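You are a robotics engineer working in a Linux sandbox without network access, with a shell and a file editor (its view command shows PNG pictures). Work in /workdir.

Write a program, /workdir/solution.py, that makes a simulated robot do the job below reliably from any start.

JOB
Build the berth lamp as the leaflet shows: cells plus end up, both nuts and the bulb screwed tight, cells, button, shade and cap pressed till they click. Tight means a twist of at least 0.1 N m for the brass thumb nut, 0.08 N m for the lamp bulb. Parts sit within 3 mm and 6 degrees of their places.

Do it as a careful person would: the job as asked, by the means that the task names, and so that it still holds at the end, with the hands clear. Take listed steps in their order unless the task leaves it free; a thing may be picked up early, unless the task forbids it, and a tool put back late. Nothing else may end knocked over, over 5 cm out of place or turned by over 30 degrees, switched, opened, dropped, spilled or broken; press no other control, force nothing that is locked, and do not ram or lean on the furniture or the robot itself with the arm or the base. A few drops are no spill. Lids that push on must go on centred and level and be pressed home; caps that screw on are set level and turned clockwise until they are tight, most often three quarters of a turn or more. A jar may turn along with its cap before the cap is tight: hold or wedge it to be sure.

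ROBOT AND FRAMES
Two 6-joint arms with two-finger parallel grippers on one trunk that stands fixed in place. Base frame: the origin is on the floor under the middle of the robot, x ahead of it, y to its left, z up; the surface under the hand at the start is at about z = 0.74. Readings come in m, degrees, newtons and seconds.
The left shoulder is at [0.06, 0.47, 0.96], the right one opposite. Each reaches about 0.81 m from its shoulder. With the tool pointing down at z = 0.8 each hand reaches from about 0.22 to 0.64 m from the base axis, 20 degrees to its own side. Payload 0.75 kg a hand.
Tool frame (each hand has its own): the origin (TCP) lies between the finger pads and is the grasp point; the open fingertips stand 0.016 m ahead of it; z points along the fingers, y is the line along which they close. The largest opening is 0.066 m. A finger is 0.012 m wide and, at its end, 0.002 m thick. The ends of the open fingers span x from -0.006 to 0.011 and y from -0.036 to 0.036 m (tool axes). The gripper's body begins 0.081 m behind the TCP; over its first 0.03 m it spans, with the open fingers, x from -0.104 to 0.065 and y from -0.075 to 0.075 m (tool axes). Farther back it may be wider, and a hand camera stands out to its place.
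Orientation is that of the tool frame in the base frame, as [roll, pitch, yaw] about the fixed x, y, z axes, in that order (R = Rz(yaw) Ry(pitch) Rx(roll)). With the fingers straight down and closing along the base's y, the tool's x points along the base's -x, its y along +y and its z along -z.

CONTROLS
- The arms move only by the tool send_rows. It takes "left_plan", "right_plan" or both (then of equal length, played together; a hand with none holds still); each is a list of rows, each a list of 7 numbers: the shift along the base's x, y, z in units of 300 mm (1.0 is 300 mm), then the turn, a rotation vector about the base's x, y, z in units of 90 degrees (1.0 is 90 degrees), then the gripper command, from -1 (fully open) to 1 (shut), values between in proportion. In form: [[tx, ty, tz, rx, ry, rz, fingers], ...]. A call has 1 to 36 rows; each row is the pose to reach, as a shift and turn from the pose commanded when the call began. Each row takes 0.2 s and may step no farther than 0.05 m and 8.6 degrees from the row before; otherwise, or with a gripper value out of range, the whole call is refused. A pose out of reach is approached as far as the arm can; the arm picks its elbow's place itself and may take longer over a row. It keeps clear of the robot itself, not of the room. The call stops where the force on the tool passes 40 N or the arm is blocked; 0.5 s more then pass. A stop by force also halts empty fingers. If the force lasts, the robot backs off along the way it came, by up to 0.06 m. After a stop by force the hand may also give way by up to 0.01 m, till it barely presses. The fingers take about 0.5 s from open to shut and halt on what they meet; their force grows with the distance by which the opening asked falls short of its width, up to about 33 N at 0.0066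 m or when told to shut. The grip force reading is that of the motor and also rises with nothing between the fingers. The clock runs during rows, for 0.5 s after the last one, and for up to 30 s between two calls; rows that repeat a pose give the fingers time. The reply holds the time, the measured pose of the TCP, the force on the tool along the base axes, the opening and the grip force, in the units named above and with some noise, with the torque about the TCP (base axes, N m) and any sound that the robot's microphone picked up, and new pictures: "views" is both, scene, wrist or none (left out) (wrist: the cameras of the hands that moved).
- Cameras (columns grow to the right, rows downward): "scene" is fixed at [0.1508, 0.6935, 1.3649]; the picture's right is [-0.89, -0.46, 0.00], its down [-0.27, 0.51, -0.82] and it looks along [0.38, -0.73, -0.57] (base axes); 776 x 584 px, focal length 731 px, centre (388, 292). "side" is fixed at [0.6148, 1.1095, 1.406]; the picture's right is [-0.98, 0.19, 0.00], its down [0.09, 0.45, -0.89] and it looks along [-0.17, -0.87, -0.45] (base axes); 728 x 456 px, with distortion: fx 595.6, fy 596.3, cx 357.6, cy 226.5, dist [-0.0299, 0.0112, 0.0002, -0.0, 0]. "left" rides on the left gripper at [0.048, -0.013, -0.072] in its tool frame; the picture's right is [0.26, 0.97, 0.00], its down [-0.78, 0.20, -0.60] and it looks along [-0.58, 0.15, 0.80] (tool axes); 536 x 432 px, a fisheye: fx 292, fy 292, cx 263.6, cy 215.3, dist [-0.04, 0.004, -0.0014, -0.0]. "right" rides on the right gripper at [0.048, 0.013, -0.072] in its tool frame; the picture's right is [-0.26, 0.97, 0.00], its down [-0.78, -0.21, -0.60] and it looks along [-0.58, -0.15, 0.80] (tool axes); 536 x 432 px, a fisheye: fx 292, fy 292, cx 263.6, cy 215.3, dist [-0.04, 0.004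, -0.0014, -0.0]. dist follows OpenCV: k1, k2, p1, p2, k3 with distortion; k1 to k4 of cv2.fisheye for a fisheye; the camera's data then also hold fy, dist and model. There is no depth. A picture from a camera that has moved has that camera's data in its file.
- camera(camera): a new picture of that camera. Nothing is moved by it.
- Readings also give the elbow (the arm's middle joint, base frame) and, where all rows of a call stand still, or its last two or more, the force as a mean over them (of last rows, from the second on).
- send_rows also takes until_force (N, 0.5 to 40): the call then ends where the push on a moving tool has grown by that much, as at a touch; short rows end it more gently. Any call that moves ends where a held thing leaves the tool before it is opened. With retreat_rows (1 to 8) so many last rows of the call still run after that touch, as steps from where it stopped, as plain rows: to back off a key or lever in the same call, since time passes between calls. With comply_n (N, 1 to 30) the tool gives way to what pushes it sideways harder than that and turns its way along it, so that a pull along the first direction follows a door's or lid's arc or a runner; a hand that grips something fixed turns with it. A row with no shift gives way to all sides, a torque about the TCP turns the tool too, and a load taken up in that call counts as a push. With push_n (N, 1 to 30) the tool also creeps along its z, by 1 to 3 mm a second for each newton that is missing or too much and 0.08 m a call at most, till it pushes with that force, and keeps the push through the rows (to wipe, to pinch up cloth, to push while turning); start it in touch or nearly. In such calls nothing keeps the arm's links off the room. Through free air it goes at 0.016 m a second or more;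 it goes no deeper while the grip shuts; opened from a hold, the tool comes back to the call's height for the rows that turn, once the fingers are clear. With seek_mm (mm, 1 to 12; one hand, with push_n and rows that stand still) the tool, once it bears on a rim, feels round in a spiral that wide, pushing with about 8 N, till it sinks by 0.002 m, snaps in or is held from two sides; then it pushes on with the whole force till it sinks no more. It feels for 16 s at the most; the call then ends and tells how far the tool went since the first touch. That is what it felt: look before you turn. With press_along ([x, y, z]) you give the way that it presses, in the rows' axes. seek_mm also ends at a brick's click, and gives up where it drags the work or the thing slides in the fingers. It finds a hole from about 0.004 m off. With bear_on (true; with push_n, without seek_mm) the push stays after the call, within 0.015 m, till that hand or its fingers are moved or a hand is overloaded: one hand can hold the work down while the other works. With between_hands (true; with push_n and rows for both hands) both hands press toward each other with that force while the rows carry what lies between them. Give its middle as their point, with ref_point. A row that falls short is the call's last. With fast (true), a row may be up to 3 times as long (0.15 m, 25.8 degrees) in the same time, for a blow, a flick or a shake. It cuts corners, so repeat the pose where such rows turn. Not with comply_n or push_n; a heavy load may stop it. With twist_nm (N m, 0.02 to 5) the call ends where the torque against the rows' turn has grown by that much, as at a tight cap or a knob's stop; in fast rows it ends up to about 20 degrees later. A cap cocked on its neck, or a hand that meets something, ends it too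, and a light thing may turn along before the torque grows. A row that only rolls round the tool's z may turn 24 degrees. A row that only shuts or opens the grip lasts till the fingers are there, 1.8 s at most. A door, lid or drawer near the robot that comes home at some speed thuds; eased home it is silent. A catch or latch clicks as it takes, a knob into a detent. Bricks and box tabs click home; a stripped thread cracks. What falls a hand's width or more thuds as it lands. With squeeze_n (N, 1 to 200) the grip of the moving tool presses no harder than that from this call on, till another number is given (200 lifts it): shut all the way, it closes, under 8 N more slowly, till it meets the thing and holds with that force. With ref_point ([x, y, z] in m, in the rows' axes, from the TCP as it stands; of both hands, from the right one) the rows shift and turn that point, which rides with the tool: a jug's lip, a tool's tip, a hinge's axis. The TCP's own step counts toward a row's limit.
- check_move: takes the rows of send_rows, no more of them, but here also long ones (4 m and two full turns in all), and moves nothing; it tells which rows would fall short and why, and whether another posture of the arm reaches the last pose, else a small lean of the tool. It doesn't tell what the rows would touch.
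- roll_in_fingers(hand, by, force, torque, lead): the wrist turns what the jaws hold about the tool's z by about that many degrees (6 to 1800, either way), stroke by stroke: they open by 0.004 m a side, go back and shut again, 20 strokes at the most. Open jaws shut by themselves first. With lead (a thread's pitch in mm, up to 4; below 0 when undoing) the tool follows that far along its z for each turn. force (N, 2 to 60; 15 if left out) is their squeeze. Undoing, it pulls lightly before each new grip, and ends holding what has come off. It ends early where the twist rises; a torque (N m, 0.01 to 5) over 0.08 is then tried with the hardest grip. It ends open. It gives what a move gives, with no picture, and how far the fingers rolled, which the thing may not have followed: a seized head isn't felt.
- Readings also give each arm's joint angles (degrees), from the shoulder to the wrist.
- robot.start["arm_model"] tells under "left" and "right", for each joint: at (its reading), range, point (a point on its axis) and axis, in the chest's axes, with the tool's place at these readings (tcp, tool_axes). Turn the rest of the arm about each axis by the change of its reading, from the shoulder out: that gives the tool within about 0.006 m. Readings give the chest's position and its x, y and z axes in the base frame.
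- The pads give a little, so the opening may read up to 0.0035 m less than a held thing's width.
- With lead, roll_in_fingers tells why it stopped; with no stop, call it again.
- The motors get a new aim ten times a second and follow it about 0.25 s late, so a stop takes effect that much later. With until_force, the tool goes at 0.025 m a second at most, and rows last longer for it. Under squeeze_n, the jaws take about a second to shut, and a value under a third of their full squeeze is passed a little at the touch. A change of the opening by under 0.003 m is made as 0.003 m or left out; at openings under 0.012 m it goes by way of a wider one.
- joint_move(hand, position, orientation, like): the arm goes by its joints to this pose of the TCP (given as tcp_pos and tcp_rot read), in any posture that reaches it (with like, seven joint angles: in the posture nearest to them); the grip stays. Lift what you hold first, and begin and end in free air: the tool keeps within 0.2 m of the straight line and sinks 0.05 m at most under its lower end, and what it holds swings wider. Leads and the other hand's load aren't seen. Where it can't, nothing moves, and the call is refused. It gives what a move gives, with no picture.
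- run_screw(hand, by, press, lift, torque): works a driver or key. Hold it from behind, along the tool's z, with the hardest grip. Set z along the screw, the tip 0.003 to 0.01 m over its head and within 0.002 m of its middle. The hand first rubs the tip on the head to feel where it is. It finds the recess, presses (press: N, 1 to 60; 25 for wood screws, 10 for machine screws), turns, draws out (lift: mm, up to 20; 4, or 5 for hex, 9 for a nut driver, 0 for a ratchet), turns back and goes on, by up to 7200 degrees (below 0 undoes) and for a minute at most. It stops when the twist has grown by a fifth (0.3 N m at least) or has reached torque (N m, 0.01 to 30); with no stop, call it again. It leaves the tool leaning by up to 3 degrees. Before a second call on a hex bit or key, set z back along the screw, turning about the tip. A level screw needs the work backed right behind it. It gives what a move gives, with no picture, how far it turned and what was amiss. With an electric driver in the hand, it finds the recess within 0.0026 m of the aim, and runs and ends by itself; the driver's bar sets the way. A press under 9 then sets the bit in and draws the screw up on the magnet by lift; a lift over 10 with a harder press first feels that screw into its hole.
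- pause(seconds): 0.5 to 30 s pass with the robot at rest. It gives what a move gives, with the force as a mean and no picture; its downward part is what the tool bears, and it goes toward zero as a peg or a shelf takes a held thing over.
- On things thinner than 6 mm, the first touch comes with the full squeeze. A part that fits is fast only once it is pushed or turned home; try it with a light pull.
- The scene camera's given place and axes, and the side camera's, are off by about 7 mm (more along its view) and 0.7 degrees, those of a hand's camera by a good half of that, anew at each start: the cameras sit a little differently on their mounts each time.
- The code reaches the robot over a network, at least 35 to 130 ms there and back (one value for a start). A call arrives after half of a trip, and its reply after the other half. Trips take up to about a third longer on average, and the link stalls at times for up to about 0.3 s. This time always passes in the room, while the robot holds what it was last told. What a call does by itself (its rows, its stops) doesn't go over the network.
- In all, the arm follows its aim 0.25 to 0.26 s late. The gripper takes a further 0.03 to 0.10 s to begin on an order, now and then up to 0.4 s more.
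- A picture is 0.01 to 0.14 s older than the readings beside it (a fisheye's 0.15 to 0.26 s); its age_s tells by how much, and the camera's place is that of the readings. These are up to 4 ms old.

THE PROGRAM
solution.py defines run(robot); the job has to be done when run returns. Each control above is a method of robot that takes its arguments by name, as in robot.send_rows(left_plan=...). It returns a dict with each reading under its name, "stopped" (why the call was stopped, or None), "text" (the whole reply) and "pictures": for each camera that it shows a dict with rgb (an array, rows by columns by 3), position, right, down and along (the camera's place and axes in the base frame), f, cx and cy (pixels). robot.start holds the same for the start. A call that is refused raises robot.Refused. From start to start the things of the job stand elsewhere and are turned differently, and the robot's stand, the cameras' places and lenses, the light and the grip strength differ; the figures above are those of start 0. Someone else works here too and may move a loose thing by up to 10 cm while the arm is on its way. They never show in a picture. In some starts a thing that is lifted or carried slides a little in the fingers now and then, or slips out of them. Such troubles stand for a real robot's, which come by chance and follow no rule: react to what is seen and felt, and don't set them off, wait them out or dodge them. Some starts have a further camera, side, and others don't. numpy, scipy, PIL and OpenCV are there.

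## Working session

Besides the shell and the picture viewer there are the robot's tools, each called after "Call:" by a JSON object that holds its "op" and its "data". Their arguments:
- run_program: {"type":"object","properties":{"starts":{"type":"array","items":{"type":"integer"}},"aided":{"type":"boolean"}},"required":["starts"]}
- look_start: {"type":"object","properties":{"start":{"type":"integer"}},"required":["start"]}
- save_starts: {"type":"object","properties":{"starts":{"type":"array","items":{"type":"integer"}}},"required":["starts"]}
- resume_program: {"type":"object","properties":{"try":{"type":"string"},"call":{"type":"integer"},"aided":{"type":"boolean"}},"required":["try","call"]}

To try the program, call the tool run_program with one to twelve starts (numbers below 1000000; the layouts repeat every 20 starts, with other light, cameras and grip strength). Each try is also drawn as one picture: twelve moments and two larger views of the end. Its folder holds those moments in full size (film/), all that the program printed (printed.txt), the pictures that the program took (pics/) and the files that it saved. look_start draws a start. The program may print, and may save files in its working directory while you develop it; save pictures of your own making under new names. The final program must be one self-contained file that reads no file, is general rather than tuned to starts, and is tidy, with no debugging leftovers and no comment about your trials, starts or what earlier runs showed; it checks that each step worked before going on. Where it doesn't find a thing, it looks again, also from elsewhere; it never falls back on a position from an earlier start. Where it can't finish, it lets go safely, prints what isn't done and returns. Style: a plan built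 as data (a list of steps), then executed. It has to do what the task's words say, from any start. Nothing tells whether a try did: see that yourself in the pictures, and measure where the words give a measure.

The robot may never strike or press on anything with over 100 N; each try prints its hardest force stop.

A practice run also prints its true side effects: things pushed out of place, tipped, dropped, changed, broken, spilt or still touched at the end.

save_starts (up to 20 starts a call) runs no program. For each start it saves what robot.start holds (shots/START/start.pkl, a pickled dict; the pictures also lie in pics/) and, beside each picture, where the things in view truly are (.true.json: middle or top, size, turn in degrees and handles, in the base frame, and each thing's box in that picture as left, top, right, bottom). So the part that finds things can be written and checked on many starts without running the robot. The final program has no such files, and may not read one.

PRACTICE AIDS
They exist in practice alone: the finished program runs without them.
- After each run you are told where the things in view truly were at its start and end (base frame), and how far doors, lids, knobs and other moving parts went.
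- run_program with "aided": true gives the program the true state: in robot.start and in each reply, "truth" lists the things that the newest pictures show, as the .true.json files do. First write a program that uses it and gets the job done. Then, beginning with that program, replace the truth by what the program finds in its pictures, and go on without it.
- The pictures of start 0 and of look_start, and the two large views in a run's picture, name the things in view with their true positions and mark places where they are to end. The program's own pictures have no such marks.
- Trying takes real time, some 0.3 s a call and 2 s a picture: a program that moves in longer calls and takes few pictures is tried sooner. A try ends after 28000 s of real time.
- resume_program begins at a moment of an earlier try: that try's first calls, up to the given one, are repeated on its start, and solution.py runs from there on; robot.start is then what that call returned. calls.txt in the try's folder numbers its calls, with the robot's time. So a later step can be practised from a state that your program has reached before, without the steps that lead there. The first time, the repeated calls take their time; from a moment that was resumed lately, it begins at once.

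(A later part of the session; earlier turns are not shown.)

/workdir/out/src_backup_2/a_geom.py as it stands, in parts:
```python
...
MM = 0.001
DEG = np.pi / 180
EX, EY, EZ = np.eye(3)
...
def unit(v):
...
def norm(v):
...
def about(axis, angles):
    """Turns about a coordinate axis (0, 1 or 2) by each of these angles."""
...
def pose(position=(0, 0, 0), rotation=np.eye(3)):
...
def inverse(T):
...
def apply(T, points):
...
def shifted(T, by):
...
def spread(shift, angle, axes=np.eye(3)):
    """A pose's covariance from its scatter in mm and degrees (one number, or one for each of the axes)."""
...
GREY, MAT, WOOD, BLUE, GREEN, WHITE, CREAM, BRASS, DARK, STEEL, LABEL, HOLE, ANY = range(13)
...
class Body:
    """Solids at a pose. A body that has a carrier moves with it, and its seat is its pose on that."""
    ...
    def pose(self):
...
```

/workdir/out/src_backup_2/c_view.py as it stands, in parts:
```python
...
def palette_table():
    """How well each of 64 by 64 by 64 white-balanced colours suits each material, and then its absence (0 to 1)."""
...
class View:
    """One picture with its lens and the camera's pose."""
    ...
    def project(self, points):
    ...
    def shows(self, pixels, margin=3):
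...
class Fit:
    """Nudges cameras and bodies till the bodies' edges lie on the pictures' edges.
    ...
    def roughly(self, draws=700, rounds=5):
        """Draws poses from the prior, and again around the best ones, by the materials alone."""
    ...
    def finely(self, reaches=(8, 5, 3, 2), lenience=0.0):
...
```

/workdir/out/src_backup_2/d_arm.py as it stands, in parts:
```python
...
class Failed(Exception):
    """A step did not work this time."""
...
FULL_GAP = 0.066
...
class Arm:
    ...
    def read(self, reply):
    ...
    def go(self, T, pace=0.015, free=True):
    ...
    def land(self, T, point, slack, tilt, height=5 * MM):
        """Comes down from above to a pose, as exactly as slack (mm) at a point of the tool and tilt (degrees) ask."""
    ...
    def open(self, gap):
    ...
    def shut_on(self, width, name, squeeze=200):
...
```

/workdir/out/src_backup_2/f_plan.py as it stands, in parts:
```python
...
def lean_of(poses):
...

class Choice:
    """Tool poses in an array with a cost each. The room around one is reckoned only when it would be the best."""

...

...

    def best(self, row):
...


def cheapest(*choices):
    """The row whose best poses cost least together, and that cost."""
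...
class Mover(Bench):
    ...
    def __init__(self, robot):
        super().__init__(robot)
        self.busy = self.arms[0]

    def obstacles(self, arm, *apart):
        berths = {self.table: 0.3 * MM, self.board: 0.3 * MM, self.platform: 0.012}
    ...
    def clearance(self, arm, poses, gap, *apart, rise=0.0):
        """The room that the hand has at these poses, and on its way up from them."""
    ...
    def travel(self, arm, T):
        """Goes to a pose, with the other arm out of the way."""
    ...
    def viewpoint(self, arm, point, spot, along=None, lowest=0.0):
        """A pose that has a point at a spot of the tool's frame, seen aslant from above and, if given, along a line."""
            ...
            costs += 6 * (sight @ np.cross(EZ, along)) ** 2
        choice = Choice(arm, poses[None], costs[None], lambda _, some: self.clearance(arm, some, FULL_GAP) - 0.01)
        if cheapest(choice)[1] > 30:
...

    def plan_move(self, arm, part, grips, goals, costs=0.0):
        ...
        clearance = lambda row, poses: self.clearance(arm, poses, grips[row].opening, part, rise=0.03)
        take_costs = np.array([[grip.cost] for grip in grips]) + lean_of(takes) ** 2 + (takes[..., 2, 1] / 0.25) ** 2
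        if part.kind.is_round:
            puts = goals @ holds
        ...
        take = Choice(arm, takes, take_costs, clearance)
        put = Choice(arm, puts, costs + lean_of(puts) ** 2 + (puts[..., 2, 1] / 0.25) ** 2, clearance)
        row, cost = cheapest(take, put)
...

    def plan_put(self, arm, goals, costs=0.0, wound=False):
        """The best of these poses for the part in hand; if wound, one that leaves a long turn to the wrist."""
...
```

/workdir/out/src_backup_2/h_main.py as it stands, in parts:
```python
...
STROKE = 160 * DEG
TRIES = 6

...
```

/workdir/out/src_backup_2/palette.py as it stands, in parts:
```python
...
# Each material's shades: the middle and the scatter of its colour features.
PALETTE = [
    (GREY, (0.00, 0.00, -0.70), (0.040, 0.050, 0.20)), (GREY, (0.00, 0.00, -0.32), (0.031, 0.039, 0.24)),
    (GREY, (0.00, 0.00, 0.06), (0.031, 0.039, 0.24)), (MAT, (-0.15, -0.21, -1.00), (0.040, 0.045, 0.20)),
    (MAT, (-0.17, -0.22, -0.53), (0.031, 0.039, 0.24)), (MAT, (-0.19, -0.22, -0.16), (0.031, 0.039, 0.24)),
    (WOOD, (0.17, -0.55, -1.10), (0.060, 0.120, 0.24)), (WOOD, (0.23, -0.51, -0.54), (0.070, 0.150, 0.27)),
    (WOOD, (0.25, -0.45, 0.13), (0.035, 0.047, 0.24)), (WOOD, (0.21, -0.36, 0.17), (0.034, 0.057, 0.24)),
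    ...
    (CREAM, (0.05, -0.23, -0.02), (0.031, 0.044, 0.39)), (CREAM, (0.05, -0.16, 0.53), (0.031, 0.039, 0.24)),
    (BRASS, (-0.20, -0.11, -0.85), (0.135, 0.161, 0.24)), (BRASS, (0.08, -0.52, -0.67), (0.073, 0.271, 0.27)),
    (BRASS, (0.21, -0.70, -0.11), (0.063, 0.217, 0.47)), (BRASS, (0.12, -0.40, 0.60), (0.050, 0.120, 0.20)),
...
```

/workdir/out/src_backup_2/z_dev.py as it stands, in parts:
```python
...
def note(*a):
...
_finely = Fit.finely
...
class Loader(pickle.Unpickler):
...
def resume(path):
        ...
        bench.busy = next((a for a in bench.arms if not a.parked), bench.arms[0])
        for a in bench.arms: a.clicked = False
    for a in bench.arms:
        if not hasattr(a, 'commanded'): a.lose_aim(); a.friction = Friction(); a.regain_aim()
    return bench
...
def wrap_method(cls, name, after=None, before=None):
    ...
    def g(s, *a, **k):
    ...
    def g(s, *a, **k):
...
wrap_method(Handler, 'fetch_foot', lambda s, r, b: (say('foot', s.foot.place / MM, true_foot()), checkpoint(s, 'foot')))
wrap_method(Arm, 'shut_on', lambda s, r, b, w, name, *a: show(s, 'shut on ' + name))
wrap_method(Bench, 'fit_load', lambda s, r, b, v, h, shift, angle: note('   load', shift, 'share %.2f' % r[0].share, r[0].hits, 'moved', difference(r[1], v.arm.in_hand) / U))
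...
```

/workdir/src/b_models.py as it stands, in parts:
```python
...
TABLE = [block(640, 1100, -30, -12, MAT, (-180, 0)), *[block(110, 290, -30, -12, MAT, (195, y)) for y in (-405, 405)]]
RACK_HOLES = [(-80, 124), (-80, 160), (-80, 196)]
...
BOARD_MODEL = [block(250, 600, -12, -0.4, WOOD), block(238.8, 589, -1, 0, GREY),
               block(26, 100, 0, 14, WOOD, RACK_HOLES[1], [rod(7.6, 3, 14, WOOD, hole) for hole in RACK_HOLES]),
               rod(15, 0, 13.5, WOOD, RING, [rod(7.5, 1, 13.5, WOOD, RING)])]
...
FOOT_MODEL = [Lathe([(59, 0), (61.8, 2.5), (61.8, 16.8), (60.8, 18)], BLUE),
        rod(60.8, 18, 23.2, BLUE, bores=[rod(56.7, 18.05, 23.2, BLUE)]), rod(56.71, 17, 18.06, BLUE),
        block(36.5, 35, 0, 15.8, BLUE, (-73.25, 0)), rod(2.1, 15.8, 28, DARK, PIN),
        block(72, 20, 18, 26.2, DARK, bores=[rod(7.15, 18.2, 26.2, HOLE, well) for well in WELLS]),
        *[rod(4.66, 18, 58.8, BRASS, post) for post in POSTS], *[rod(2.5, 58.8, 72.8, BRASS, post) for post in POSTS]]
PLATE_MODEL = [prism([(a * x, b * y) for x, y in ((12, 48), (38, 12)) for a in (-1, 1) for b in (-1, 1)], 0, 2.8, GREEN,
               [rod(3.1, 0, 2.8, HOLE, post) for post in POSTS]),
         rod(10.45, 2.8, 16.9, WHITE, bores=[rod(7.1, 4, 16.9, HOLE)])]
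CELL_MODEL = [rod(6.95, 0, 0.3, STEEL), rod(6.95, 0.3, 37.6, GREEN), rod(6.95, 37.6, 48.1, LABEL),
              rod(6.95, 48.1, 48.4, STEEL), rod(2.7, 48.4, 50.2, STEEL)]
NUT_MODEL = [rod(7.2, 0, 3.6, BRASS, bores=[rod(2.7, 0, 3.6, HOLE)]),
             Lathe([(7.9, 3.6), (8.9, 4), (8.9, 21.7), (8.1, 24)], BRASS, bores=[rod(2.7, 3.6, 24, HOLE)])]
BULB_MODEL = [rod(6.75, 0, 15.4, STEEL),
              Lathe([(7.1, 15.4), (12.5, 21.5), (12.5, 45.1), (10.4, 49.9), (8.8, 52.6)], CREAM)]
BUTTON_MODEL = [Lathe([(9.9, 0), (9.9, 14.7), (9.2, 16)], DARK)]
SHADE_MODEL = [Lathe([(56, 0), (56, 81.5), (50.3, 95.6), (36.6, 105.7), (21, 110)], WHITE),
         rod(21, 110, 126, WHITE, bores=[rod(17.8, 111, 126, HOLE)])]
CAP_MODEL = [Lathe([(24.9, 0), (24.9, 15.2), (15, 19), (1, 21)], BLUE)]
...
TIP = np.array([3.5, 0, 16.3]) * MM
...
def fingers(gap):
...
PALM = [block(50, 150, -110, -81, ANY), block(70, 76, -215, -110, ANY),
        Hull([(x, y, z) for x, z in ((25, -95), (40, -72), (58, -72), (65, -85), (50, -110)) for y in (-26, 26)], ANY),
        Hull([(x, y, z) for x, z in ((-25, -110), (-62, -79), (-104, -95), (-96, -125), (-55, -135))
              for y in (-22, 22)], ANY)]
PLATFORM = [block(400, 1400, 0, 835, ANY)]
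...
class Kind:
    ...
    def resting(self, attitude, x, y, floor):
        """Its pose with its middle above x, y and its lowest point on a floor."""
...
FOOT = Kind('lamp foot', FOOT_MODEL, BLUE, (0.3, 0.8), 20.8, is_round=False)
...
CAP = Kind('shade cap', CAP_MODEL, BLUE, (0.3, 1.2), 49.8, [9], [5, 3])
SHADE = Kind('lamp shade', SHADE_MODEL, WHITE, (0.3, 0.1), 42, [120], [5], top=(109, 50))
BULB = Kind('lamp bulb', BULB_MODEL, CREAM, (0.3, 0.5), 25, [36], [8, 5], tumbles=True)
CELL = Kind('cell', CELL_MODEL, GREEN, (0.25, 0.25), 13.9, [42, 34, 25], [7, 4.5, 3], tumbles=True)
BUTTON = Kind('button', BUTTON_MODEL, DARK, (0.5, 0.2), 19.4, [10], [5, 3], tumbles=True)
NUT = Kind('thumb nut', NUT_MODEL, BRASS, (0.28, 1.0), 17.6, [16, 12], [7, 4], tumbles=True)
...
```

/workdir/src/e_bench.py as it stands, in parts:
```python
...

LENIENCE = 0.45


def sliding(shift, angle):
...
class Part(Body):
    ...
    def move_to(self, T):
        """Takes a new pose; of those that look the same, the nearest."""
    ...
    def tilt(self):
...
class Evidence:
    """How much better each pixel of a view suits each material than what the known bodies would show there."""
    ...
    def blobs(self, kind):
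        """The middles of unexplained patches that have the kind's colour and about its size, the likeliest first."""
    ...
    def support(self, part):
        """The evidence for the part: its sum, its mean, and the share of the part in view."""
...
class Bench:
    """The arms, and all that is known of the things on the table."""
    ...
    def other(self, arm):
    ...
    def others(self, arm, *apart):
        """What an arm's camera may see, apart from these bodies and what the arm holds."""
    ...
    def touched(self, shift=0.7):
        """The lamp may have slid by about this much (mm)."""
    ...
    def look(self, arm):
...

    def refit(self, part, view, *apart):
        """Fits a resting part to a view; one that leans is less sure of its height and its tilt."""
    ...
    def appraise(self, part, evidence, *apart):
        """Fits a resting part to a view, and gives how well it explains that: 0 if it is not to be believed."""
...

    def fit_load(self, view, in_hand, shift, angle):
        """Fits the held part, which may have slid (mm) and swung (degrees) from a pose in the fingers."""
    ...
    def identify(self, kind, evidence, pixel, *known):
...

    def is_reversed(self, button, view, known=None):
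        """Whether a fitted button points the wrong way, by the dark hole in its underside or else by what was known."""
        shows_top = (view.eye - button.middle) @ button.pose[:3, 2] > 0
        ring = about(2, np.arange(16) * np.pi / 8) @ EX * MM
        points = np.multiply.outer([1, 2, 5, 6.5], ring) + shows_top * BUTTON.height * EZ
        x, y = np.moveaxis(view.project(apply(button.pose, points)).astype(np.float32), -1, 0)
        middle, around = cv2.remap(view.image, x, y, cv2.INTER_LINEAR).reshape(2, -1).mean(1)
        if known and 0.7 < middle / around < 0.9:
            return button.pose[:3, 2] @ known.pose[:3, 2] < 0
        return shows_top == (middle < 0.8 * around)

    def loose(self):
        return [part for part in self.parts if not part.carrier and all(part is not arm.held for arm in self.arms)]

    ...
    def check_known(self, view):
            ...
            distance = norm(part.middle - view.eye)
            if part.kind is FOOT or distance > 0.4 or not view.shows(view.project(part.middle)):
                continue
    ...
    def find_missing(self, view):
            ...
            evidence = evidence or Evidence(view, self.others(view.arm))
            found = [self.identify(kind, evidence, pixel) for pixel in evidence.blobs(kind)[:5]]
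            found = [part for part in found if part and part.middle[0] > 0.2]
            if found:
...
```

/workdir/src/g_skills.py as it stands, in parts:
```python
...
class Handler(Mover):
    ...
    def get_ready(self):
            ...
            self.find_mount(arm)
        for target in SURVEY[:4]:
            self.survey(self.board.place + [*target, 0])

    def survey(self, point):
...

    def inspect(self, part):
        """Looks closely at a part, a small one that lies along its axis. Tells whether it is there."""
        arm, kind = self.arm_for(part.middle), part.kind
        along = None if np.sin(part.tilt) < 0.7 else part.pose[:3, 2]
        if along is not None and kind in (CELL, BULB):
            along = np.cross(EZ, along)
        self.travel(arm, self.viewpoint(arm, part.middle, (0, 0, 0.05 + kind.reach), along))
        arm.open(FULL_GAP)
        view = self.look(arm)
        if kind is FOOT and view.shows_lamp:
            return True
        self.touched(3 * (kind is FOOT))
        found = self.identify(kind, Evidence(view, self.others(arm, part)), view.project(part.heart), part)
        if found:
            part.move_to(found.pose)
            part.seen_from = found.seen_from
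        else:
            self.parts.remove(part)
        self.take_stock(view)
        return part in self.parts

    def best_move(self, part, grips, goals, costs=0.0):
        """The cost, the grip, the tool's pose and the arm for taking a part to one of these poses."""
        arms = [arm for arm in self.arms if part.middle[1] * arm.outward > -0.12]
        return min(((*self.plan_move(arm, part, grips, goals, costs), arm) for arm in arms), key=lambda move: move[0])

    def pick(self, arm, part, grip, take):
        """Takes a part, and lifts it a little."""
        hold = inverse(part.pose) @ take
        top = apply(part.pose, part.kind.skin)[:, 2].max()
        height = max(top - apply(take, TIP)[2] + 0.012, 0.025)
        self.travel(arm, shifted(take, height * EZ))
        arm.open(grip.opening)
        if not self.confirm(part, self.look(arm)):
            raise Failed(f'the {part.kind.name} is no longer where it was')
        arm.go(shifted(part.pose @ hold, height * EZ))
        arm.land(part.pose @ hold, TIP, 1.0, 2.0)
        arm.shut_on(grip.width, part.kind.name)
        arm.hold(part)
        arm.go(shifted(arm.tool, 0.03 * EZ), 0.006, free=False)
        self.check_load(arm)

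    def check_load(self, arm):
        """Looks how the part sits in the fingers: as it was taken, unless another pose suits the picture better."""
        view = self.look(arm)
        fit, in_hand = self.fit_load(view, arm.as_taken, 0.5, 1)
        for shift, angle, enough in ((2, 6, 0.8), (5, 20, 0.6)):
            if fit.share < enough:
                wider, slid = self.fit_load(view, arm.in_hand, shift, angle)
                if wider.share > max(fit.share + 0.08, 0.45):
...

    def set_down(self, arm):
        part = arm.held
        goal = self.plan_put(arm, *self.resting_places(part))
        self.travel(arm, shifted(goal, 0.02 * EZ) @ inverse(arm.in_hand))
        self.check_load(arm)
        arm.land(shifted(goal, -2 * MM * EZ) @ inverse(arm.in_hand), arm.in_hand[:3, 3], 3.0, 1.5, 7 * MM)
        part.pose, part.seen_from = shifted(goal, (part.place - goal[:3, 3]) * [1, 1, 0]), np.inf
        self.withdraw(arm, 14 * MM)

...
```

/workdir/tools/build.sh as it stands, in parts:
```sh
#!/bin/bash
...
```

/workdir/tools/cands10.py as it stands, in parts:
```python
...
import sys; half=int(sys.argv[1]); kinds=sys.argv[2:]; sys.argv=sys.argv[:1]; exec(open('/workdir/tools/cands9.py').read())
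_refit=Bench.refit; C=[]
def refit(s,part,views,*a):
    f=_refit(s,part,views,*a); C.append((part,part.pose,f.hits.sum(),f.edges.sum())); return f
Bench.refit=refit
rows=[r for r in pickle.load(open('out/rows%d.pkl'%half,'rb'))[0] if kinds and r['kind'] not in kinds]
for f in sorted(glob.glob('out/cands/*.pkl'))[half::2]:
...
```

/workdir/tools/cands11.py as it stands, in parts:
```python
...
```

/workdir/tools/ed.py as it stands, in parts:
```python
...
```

```bash
cd /workdir; export OPENBLAS_NUM_THREADS=1; grep -h "survey" runs/024*/detail.txt | awk '{print}' | cut -c1-150 | awk 'NR<=400' | grep -v "^\[[0-9]\{3,\} " | head -40; python - <<'E'
exec(open('/workdir/tools/ed.py').read())
between('e','    def is_reversed','    def loose','''    def is_reversed(self, button, view, known=None):
        """Whether a fitted button points the wrong way, by the dark hole in its underside or else by what was known."""
        facing = unit(view.eye - button.middle) @ button.pose[:3, 2]
        ring = about(2, np.arange(16) * np.pi / 8) @ EX * MM
        points = np.multiply.outer([1, 2, 5, 6.5], ring) + (facing > 0) * BUTTON.height * EZ
        x, y = np.moveaxis(view.project(apply(button.pose, points)).astype(np.float32), -1, 0)
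        middle, around = cv2.remap(view.image, x, y, cv2.INTER_LINEAR).mean(2).reshape(2, -1)
        lightness = middle.mean() / np.percentile(around, 20)
        if known and (abs(facing) < 0.35 or 0.6 < lightness < 0.85):
            return button.pose[:3, 2] @ known.pose[:3, 2] < 0
        return (facing > 0) == (lightness < 0.7)

''')
between('e','    def refit','    def fit_load','''    def appraise(self, part, evidence, *apart, lenience=0.0):
        """Fits a resting part to a view, and gives how well it explains that: 0 if it is not to be believed.

        A part that leans is less sure of its height and its tilt.
        """
        view, kind = evidence.view, part.kind
        rise, lean = (3, 6) if abs(np.sin(2 * part.tilt)) > 0.07 else (0.5, 1)
        shift = max(2, kind.reach / MM / 10)
        fit = Fit([view], [part], {part: spread([shift, shift, rise], [lean, lean, 6])},
                  self.others(view.arm, part, *apart), spacing=3.0)
        edges = (fit.roughly(300) if shift > 4 else fit).finely((5, 3, 2, 2), lenience).share
        total, mean, share = evidence.support(part)
        part.seen_from, part.merit = norm(part.middle - view.eye), mean * edges
        return total * edges * (edges > kind.least_edges and mean > kind.least_colour and share > 0.5)

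    def confirm(self, part, view):
        """Fits a resting part anew, if the view shows it about where it was."""
        evidence = Evidence(view, self.others(view.arm, part))
        for lenience in (0, LENIENCE):
            twin = Part(part.kind, part.pose)
            if self.appraise(twin, evidence, part, lenience=lenience):
                part.move_to(twin.pose)
                return True
        return False

''')
sub('e','''            found = [self.identify(kind, evidence, pixel) for pixel in evidence.blobs(kind)[:5]]
''','''            holes = view.project(apply(self.board.pose, np.c_[RACK_HOLES, [28] * 3] * MM))
            pixels = evidence.blobs(kind)[:5] + list(holes[view.shows(holes) & (kind is CELL)])
            found = [self.identify(kind, evidence, pixel) for pixel in pixels]
''')
sub('f','''        self.busy = self.arms[0]

''','''        self.busy, self.vain = self.arms[0], []

    def staleness(self, poses):
        """A cost for poses like those from which looking or taking has failed, so that the next try differs."""
        cost = np.zeros(poses.shape[:-2])
        for T in self.vain:
            cosine = (np.einsum('...ij,ij->...', poses[..., :3, :3], T[:3, :3]) - 1) / 2
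            cost += 3 * np.exp((cosine - 1) / 0.2 - np.sum((poses[..., :3, 3] - T[:3, 3]) ** 2, -1) / 0.06 ** 2)
        return cost

''')
sub('f','''        choice = Choice(arm, poses[None], costs[None], lambda''','''        costs += self.staleness(poses)
        choice = Choice(arm, poses[None], costs[None], lambda''')
sub('f','''        take_costs = np.array([[grip.cost] for grip in grips]) + lean_of(takes) ** 2 + (takes[..., 2, 1] / 0.25) ** 2
''','''        take_costs = np.array([[grip.cost] for grip in grips]) + awkwardness(takes) + self.staleness(takes)
''')
sub('f','costs + lean_of(puts) ** 2 + (puts[..., 2, 1] / 0.25) ** 2, clearance)','costs + awkwardness(puts), clearance)')
between('f','        put = Choice(arm, puts, costs + lean_of(puts)',None,'''        put = Choice(arm, puts, costs + awkwardness(puts),
                     lambda _, poses: self.clearance(arm, poses, arm.gap + 10 * MM, rise=0.03))
        if np.isinf(cheapest(put)[1]):
            raise Failed(f'the {arm.held.kind.name} cannot be brought to its place with this grip')
        return put.best(0) @ arm.in_hand
''')
sub('f','''class Choice:''','''def awkwardness(poses):
    """A cost for leaning, the more where one finger is lower than the other."""
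    return lean_of(poses) ** 2 + (poses[..., 2, 1] / 0.25) ** 2


class Choice:''')
between('g','    def inspect','    def best_move','''    def inspect(self, part):
        """Looks closely at a part, if need be from a second side. Tells whether it is there, and else forgets it."""
        arm, kind = self.arm_for(part.middle), part.kind
        along = None if np.sin(part.tilt) < 0.7 else part.pose[:3, 2]
        if along is not None and kind in (CELL, BULB):
            along = np.cross(EZ, along)
        for _ in range(2):
            self.travel(arm, self.viewpoint(arm, part.middle, (0, 0, 0.05 + kind.reach), along))
            arm.open(FULL_GAP)
            view = self.look(arm)
            if kind is FOOT and view.shows_lamp:
                return True
            self.touched(3 * (kind is FOOT))
            found = self.identify(kind, Evidence(view, self.others(arm, part)), view.project(part.heart), part)
            if found:
                part.move_to(found.pose)
                part.seen_from = found.seen_from
                break
            self.vain.append(arm.tool)
        else:
            self.parts.remove(part)
        self.take_stock(view)
        return part in self.parts

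''')
between('g','    def pick','    def check_load','''    def pick(self, arm, part, grip, take):
        """Takes a part, and lifts it a little."""
        self.vain.append(take)
        if part.kind.is_round:
            part.pose = take @ inverse(grip.pose)
        hold = inverse(part.pose) @ take
        top = apply(part.pose, part.kind.skin)[:, 2].max()
        height = max(top - apply(take, TIP)[2] + 0.012, 0.025)
        self.travel(arm, shifted(take, height * EZ))
        arm.open(grip.opening)
        if not self.confirm(part, self.look(arm)):
            raise Failed(f'the {part.kind.name} is no longer where it was')
        arm.go(shifted(part.pose @ hold, height * EZ))
        arm.land(part.pose @ hold, TIP, 1.0, 2.0)
        if (apply(arm.tool, TIP) - apply(part.pose @ hold, TIP))[2] > 5 * MM:
            raise Failed(f'the hand met something above the {part.kind.name}')
        arm.shut_on(grip.width, part.kind.name)
        arm.hold(part)
        arm.go(shifted(arm.tool, 0.03 * EZ), 0.006, free=False)
        self.check_load(arm)
        self.vain.pop()

''')
sub('g','''    def set_down(self, arm):
        part = arm.held
        goal = self.plan_put(arm, *self.resting_places(part))
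''','''    def set_down(self, arm):
        """Sets the part in hand on a free place; where it cannot be made to rest there, as it lies in the fingers."""
        part = arm.held
        goals, costs = self.resting_places(part)
        as_held = [part.kind.resting(spin @ part.pose[:3, :3], *spot) for spot in self.free_spots(part)[0]
                   for spin in about(2, np.arange(12) * 30 * DEG)]
        goal = self.plan_put(arm, np.vstack([goals, as_held]), np.r_[costs, np.full(len(as_held), 80)])
''')
sub('g','''        for target in SURVEY[:4]:
            self.survey(self.board.place + [*target, 0])
''','''        for k, target in enumerate(SURVEY):
            if k < 4 or self.missing():
                self.survey(self.board.place + [*target, 0])
''')
sub('h','TRIES = 6','TRIES = 10')
sub('z',"        for a in bench.arms: a.clicked = False\n","        for a in bench.arms: a.clicked = False\n    bench.__dict__.setdefault('vain', [])\n")
sub('z',"wrap_method(Arm, 'shut_on'","wrap_method(Arm, 'land', lambda s, r, b, T, point, *a: note('   landed', (apply(s.tool, point) - apply(T, point)) / MM))\nwrap_method(Arm, 'shut_on'")
E
grep -n "refit" -r src tools/fake*.py; cat tools/fake_hooks.py | head -60
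```

```text
[15 22s] survey [479.46 108.62 752.  ] missing ['shade cap', 'lamp shade', 'lamp bulb', 'cell', 'button']
[18 38s] survey [ 479.46 -251.38  752.  ] missing ['lamp shade', 'cell']
[20 42s] survey [389.46 -21.38 752.  ] missing ['lamp shade']
[22 45s] survey [ 389.46 -121.38  752.  ] missing ['lamp shade']
[15 22s] survey [483.01 206.99 752.  ] missing ['shade cap', 'cell', 'button', 'thumb nut']
[18 37s] survey [ 483.01 -153.01  752.  ] missing ['cell', 'thumb nut']
[21 49s] survey [393.01  76.99 752.  ] missing ['thumb nut']
[24 60s] survey [393.01 -23.01 752.  ] missing []
[15 22s] survey [478.77 213.21 752.  ] missing ['shade cap', 'lamp bulb', 'cell', 'button']
[18 38s] survey [ 478.77 -146.79  752.  ] missing ['lamp bulb', 'cell', 'button']
[21 48s] survey [388.77  83.21 752.  ] missing ['lamp bulb']
[24 58s] survey [388.77 -16.79 752.  ] missing ['lamp bulb', 'button']
[15 21s] survey [476.12 204.69 752.  ] missing ['lamp shade', 'lamp bulb', 'button', 'thumb nut']
[18 37s] survey [ 476.12 -155.31  752.  ] missing ['lamp shade', 'lamp bulb', 'button']
[21 48s] survey [386.12  74.69 752.  ] missing ['lamp bulb', 'button']
[24 57s] survey [386.12 -25.31 752.  ] missing ['button']
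[15 21s] survey [483.62 152.   752.  ] missing ['shade cap', 'lamp shade', 'lamp bulb', 'cell', 'cell', 'cell', 'button', 'thumb nut']
[18 36s] survey [ 483.62 -208.    752.  ] missing ['lamp shade', 'cell', 'cell', 'cell', 'thumb nut']
[21 49s] survey [393.62  22.   752.  ] missing ['lamp shade', 'cell', 'thumb nut']
[24 61s] survey [393.62 -78.   752.01] missing ['lamp shade', 'cell', 'thumb nut']
[15 22s] survey [483.42 214.17 752.  ] missing ['shade cap', 'lamp bulb', 'button']
[18 36s] survey [ 483.42 -145.83  752.  ] missing []
[21 46s] survey [393.42  84.17 752.  ] missing []
[24 56s] survey [393.42 -15.83 752.  ] missing []
def _release(s,A,p):
    if p.fixed is not None: return
    if p.kind is FOOT:
        p.pose=pose([*p.place[:2],s.floor(p.place)],about(2,azimuth(p.pose[:3,0]))); return
    R=p.pose[:3,:3]; t=p.tilt; z=R[:,2]
    goal=EZ if t<.6 else -EZ if t>2.5 else unit(z*[1,1,0])
    if norm((p.middle-s.foot.place)[:2])<.09:
        l=apply(inverse(s.foot.pose),p.place); c=min(SITES,key=lambda c:norm(c-l[:2])); p.pose=s.foot.pose@pose([*c,SEAT[p.kind.name]*MM],about(2,0 if p.kind.is_round else np.round(azimuth((inverse(s.foot.pose)@p.pose)[:3,0])/np.pi)*np.pi)); p.fixed=1; return
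    p.pose=p.kind.resting(turn_onto(z,goal)@R,*p.middle[:2],s.floor(p.middle))
SEAT={'cell':8.3,'contact plate':58.8,'thumb nut':61.6,'lamp bulb':64.3,'button':17.5,'lamp shade':18,'shade cap':129}
def _contact(s,A):
    p=A.part
    if p is s.foot:
        T=A.true.tool(A.q); A.hold=inverse(T)@pose(apply(T,TIP)-22.6*MM*EZ)
    elif p is not None and p.fixed is None:
        for _ in range(3):
            T=A.true.tool(A.q); l=apply(inverse(s.foot.pose),(T@A.hold)[:3,3]); d=SEAT[p.kind.name]*MM-l[2]
            if norm(l[:2])<.08 and d>0:
                A.q=A.q+np.linalg.solve(A.chain.rates(A.q),np.r_[-.5*(l[:2]-min(SITES,key=lambda c:norm(c-l[:2]))),d,0,0,0])
                if d>.009 and not getattr(p,'clicked',0): p.clicked=1; s.sounds.append('snap')
SITES=np.array([*WELLS,*POSTS,PIN])*MM
HOOKS.update(release=_release,contact=_contact)
```

```bash
cd /workdir; export OPENBLAS_NUM_THREADS=1; cat > tools/phant.py <<'E'
__name__='x'; exec(open('/workdir/tools/cands3.py').read())
ims=[];lab=[]
for k in 'NUT CAP SHADE BULB BUTTON'.split():
    c=[r for r in rows if r['kind']==k and r['chosen']]
    print(k,'true',np.percentile([r['e']*r['mean'] for r in c if r['label']],[5,25,50,75]),'hits',np.percentile([r['hits'] for r in c if r['label']],[5,25,50,75]))
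    print('   phantoms',['%.2f/%.2f/%d/%d'%(r['e'],r['mean'],r['hits'],r['dist']/MM) for r in c if not r['label']])
    for r in c:
        if not r['label']:
            im=cv2.copyMakeBorder(cv2.imread(r['file']),40,40,40,40,0); x,y=r['px'].astype(int); ims.append(cv2.resize(im[y:y+80,x:x+80],(160,160))); lab.append(k+' %.2f'%(r['e']*r['mean']))
mont(ims,10,1.0,'out/m.png',lab)
E
python tools/phant.py
```

```text
NUT true [0.67 1.   1.33 1.66] hits [19. 30. 50. 81.]
   phantoms ['0.59/1.69/48/270', '0.35/1.03/18/308', '0.66/1.27/37/274', '0.31/1.40/17/297', '0.33/1.46/13/562', '0.64/1.52/43/271', '0.31/1.33/4/418', '0.41/1.11/9/315', '0.38/1.97/18/402', '0.54/1.52/32/296', '0.35/1.02/22/300', '0.57/1.46/33/303', '0.69/1.80/20/712', '0.42/1.16/17/791', '0.57/1.46/28/284', '0.37/1.49/19/328', '0.68/1.31/53/266', '0.38/1.60/23/659', '0.65/1.13/26/311', '0.30/1.29/12/690', '0.50/1.70/13/287', '0.50/1.21/25/299', '0.50/1.25/24/795']
CAP true [0.71 1.07 1.38 1.57] hits [17. 29. 42. 60.]
   phantoms ['0.54/1.81/28/543', '0.58/2.05/22/713', '0.44/2.03/18/751', '0.55/1.95/22/748', '0.62/1.59/26/597', '0.63/1.72/26/646', '0.43/1.42/9/674']
SHADE true [0.11 0.19 0.27 0.47] hits [ 37.95  77.   126.5  171.25]
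   phantoms ['0.41/0.53/52/533', '0.33/0.34/36/663', '0.36/0.18/18/530', '0.49/0.22/24/612', '0.32/0.38/43/555', '0.35/0.44/7/708']
BULB true [0.52 0.82 1.17 1.46] hits [16.   27.75 48.5  92.  ]
   phantoms ['0.32/1.26/8/574', '0.40/1.91/14/606', '0.32/0.92/8/572', '0.57/1.32/31/443']
BUTTON true [0.38 0.57 0.88 1.33] hits [15.  23.  36.5 58. ]
   phantoms ['0.56/0.89/18/213']
```

View /workdir/out/m.png

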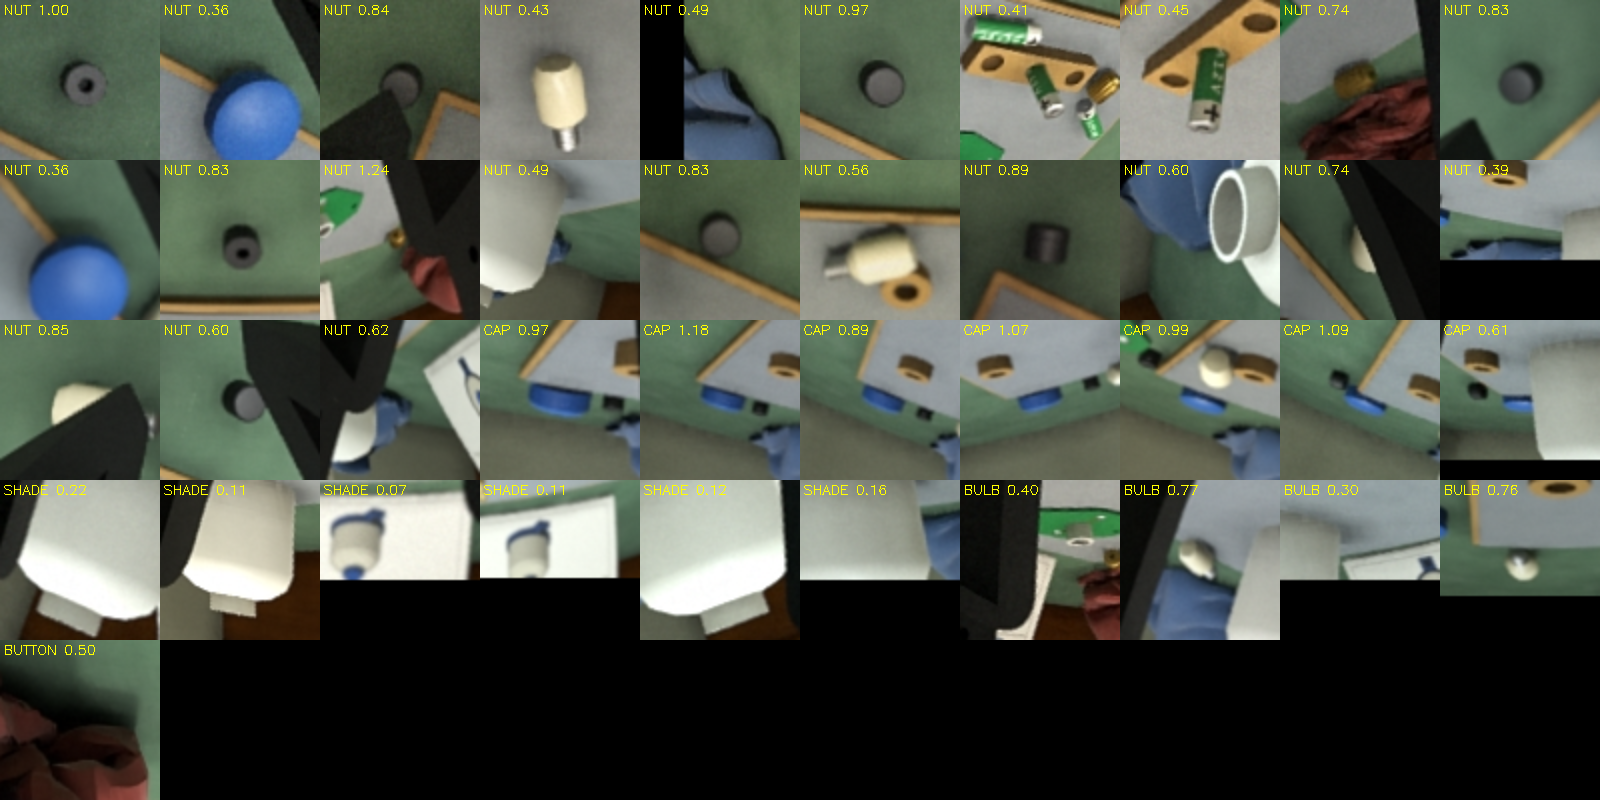

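```bash
cd /workdir; export OPENBLAS_NUM_THREADS=1; cat tools/fits.py; cat > tools/brass.py <<'E'
exec(open('/workdir/tools/lib.py').read())
FULL=ODDS; PALETTE=[p for p in PALETTE if not(p[0]==BRASS and p[1][0]<-.1)]; LESS=palette_table(); out=[]
def fix(solids):
    for s in solids:
        if s not in SEEN:
            SEEN.append(s)
            if not any(s is x for m in (NUT_MODEL,PALM,FOOT_MODEL,PLATE_MODEL,CELL_MODEL,BOARD_MODEL,TABLE,PLATFORM,BULB_MODEL,BUTTON_MODEL,SHADE_MODEL,CAP_MODEL) for x in m) and s.colour==11: s.colour=ANY
    return solids
for run in sys.argv[1:]:
    F=load(run+'/fits.pkl'); P=pics_of(run); L={}
    for f in F:
        if len(f['bodies'])==1 and f['bodies'][0][0] is NUT_MODEL and f['bodies'][0][1][2,3]>.79: L[f['n']]=f
    for n,f in list(L.items())[::2]:
        SEEN=[]; v=View(picture(P[n]),f['grey']); v.pose=f['pose']; v.riders=[Body(fix(s),T) for s,T in f['riders']]; r=[]
        for ODDS in (FULL,LESS):
            p=Part(NUT,f['bodies'][0][1]); g=Fit([v],[p],{p:spread([.3,.3,1],.7)},[Body(fix(s),T) for s,T in f['others']],3.0).finely((6,4,3,2),LENIENCE); r.append((g.share,p.place))
        out.append([r[0][0],r[1][0],*((r[1][1]-r[0][1])/MM)])
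out=np.array(out); print(len(out)); print(np.percentile(out,[2,10,50,90,98],axis=0))
E
python tools/brass.py runs/024_start9 runs/024_start11 runs/024_start13 runs/024_start12
```

```text
# fits.py run cols zoom n1 n2 ... [box=x,y,w,h] : overlays of the last fit made after these calls
exec(open('/workdir/tools/lib.py').read())
run=sys.argv[1]; F=load(run+'/fits.pkl'); P=pics_of(run); ims=[];lab=[]
z=float(sys.argv[3]); box=[a for a in sys.argv[4:] if a.startswith('box=')]
for n in [a for a in sys.argv[4:] if not a.startswith('box=')]:
    raw=n.endswith('r'); n=int(n.rstrip('r'))
    fs=[f for f in F if f['n']==n]; v=View(picture(P[n]),fs[-1]['grey'] if fs else None)
    if raw or not fs: im=cv2.resize(np.clip(v.rgb[:,:,::-1]*1.25,0,255).astype(np.uint8),None,fx=z,fy=z,interpolation=cv2.INTER_CUBIC); f={'share':0}
    else:
        f=fs[-1]; v.pose=f['pose']; v.riders=[Body(*b) for b in f['riders']]
        im=overlay(v,[Body(*b) for b in f['bodies']],[Body(*b) for b in f['others']],z)
    if box: x,y,w,h=[int(int(a)*z) for a in box[0][4:].split(',')]; im=im[y:y+h,x:x+w]
    ims.append(im); lab.append('%d share %.2f'%(n,f['share']))
mont(ims,int(sys.argv[2]),1.0,'out/m.png',lab)
47
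[[ 0.86  0.86 -0.01 -0.01 -0.03]
 [ 0.87  0.87 -0.   -0.   -0.02]
 [ 0.91  0.91  0.    0.    0.  ]
 [ 0.96  0.95  0.    0.    0.01]
 [ 0.98  0.98  0.01  0.01  0.03]]
```

```bash
cd /workdir; export OPENBLAS_NUM_THREADS=1; python - <<'E'
exec(open('/workdir/tools/ed.py').read())
import re
s=open(path('palette')).read()
ents=re.findall(r'\([A-Z]+, \([^)]*\), \([^)]*\)\)',s); ents=[e for e in ents if not e.startswith('(BRASS, (-0.20')]
head=s[:s.index('PALETTE = [')]
open(path('palette'),'w').write(head+'PALETTE = [\n'+',\n'.join('    '+', '.join(ents[i:i+2]) for i in range(0,len(ents),2))+']\n')
sub('e','if part and part.middle[0] > 0.2]','if part and part.middle[0] > 0.2 and part.seen_from < SIGHT]')
sub('e','distance > 0.4 or','distance > SIGHT or')
sub('e','LENIENCE = 0.45\n','LENIENCE = 0.45\nSIGHT = 0.43\n')
s=open('/workdir/tools/cands10.py').read()
s=s.replace("""_refit=Bench.refit; C=[]
def refit(s,part,views,*a):
    f=_refit(s,part,views,*a); C.append((part,part.pose,f.hits.sum(),f.edges.sum())); return f
Bench.refit=refit
""","""_finely=Fit.finely; C=[]
def finely(f,*a):
    _finely(f,*a); C.append((f.bodies[0],f.bodies[0].pose,f.hits.sum(),f.edges.sum())); return f
Fit.finely=finely
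""")
open('/workdir/tools/cands10.py','w').write(s)
E
time (python tools/cands10.py 0 NUT BUTTON & python tools/cands10.py 1 NUT BUTTON; wait); python tools/cands11.py NUT | grep "NUT\|BUTTON"; python tools/phant.py | head -2; tools/build.sh dev; (python tools/fake.py 8 2>&1 | tail -22 & python tools/fake.py 10 2>&1 | tail -22; wait)
```

```text
BUTTON  far  right  41 miss   1 wrongpose  27 phantom   0 none 412 noblob   0
BUTTON  near right  26 miss   0 wrongpose   0 phantom   1 none 167 noblob   0
NUT     far  right  82 miss   7 wrongpose  19 phantom  12 none 730 noblob   9
NUT     near right 136 miss   9 wrongpose   6 phantom   0 none 354 noblob   1
wrong 019/2 57 NUT off [-5. -3.  3.] tilt 0/90 d 204 e 0.53 m 1.58 ['0.47/1.46', '0.47/1.58']
miss 019/2 117 NUT off [-1.  8. -0.] tilt 90/90 d 226 e 0.07 m 1.04 ['0.07/1.04']
miss 019/6 282 NUT off [ 9.  1. -0.] tilt 90/90 d 203 e 0.14 m 1.46 ['0.14/1.46', '0.17/1.68']
wrong 024/10 53 NUT off [-5. -3. -0.] tilt 90/90 d 188 e 0.72 m 1.08 []
miss 024/12 91 NUT off [-0. -2. -0.] tilt 91/90 d 233 e 0.26 m 1.68 ['0.26/1.68']
wrong 024/12 129 NUT off [ -7. -18.  12.] tilt 90/90 d 208 e 0.54 m 1.70 ['0.48/2.12', '0.51/2.18']
phant 019/5 477 BUTTON off [201. 542.   2.] tilt 90/180 d 214 e 0.56 m 0.89 []
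miss 019/7 184 NUT off [-6.  6. -0.] tilt 90/90 d 166 e 0.26 m 0.60 ['0.26/0.60', '0.27/0.48']
miss 019/7 184 NUT off [-5.  6. -0.] tilt 90/90 d 166 e 0.28 m 0.57 ['0.28/0.57']
miss 019/7 184 NUT off [-3.  7. -0.] tilt 90/90 d 167 e 0.05 m 0.54 ['0.05/0.54', '0.21/0.57']
miss 019/7 205 NUT off [ 8.  3. -0.] tilt 90/90 d 191 e 0.26 m 1.69 ['0.26/1.69']
miss 024/11 118 NUT off [ 5. -6.  0.] tilt 88/90 d 158 e 0.27 m 1.05 ['0.27/1.05']
wrong 024/11 121 NUT off [-0. -0. -0.] tilt 90/90 d 205 e 0.59 m 1.88 []
miss 024/11 513 NUT off [-1. -1. -0.] tilt 180/180 d 119 e 0.02 m 1.85 ['0.02/1.85']
wrong 024/11 530 NUT off [3. 2. 0.] tilt 0/180 d 109 e 0.35 m 1.80 ['0.32/1.83']
wrong 024/9 240 NUT off [ 4. -4.  3.] tilt 180/90 d 159 e 0.46 m 1.47 []
NUT true [0.67 1.03 1.34 1.67] hits [19. 31. 50. 81.]
   phantoms ['0.38/1.57/31/270', '0.58/1.06/30/274', '0.31/1.40/17/297', '0.54/1.25/36/271', '0.32/1.04/19/296', '0.47/1.02/27/303', '0.68/1.69/19/707', '0.46/1.24/26/280', '0.35/1.48/18/328', '0.29/1.28/22/263', '0.36/1.74/8/288', '0.29/1.06/12/305']
Traceback (most recent call last):
  File "/workdir/tools/fake.py", line 5, in <module>
    LUT=np.array([RGB[k] for k in range(12)],float)
                  ~~~^^^
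KeyError: 10
Traceback (most recent call last):
  File "/workdir/tools/fake.py", line 5, in <module>
    LUT=np.array([RGB[k] for k in range(12)],float)
                  ~~~^^^
KeyError: 10
real	4m48.086s
user	9m18.901s
sys	0m0.546s
```

```bash
cd /workdir; export OPENBLAS_NUM_THREADS=1; sed -n 1,6p tools/fake.py | cut -c1-330; sed -i 's/^LUT=np.array(\[RGB\[k\] for k in range(12)\],float)/RGB[LABEL]=RGB[WHITE]; LUT=np.array([RGB[k] for k in range(13)],float)/' tools/fake.py; grep -n "11\b" tools/fake.py | cut -c1-200; (python tools/fake.py 8 2>&1 | tail -22 > out/c1.txt & python tools/fake.py 10 2>&1 | tail -22 > out/c2.txt; wait); cut -c1-150 out/c1.txt out/c2.txt
```

```text
"""Offline stand-in for the robot: for catching crashes and planner failures only."""
exec(open('/workdir/tools/lib.py').read())
import runpy, time
RGB={GREY:(135,139,135),MAT:(86,110,84),WOOD:(170,130,75),BLUE:(60,100,175),GREEN:(45,125,70),WHITE:(215,210,195),CREAM:(215,205,170),BRASS:(135,108,48),DARK:(32,33,30),STEEL:(118,114,102),HOLE:(30,28,22),ANY:(12,12,11)}
LUT=np.array([RGB[k] for k in range(12)],float)
NAMES = {'green cell': CELL, 'brass thumb nut': NUT, 'lamp bulb': BULB, 'dimmer button': BUTTON, 'shade cap': CAP, 'lamp shade': SHADE, 'contact plate': PLATE, 'lamp foot': FOOT}
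4:RGB={GREY:(135,139,135),MAT:(86,110,84),WOOD:(170,130,75),BLUE:(60,100,175),GREEN:(45,125,70),WHITE:(215,210,195),CREAM:(215,205,170),BRASS:(135,108,48),DARK:(32,33,30),STEEL:(118,114,102),HOLE:(30,
28:            if p.kind is BUTTON: p.solids=[rod(9.6,0,16,DARK,bores=[rod(3.5,0,11,ANY)])]
[107 232s] foot [330.6   -0.43 740.  ] [(533, -20, 0, 0)]
[161 319s] far cell 8.0
[212 394s] middle cell 8.0
[265 478s] near cell 8.0
[294 513s] contact plate 58.8
[409 683s]    twist 0.23
[412 687s] left nut 61.6
[527 849s]    twist 0.25
[530 853s] right nut 61.6
[625 1001s]    twist 0.24
[628 1005s] bulb 4.8
[672] While fitting the button: no button was found.
[716] While fitting the button: no button was found.
[760] While fitting the button: no button was found.
[804] While fitting the button: no button was found.
[848] While fitting the button: no button was found.
[892] While fitting the button: no button was found.
[929 1815s] button 17.5
[962 1867s] shade 18.0
[993 1912s] cap 116.0
The lamp is built.
fake time 1917, pictures 225, real 185
[103 213s] foot [324.09  12.14 740.  ] [(533, -70, 0, 0)]
[135 268s] far cell 8.0
[189 349s] middle cell 8.0
[261 459s] near cell 8.0
[291 496s] contact plate 58.8
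[385 629s]    twist 0.21
[388 633s] left nut 61.6
[469] While fitting the right nut: the fingers missed the right nut.
[515] While fitting the right nut: no thumb nut was found.
[555] While fitting the right nut: no thumb nut was found.
[595] While fitting the right nut: no thumb nut was found.
[635] While fitting the right nut: no thumb nut was found.
[675] While fitting the right nut: no thumb nut was found.
[715] While fitting the right nut: no thumb nut was found.
[755] While fitting the right nut: no thumb nut was found.
[795] While fitting the right nut: no thumb nut was found.
[835] While fitting the right nut: no thumb nut was found.
Not done: fitting the right nut, fitting the bulb, fitting the button, fitting the shade, fitting the cap.
fake time 1705, pictures 219, real 228
```

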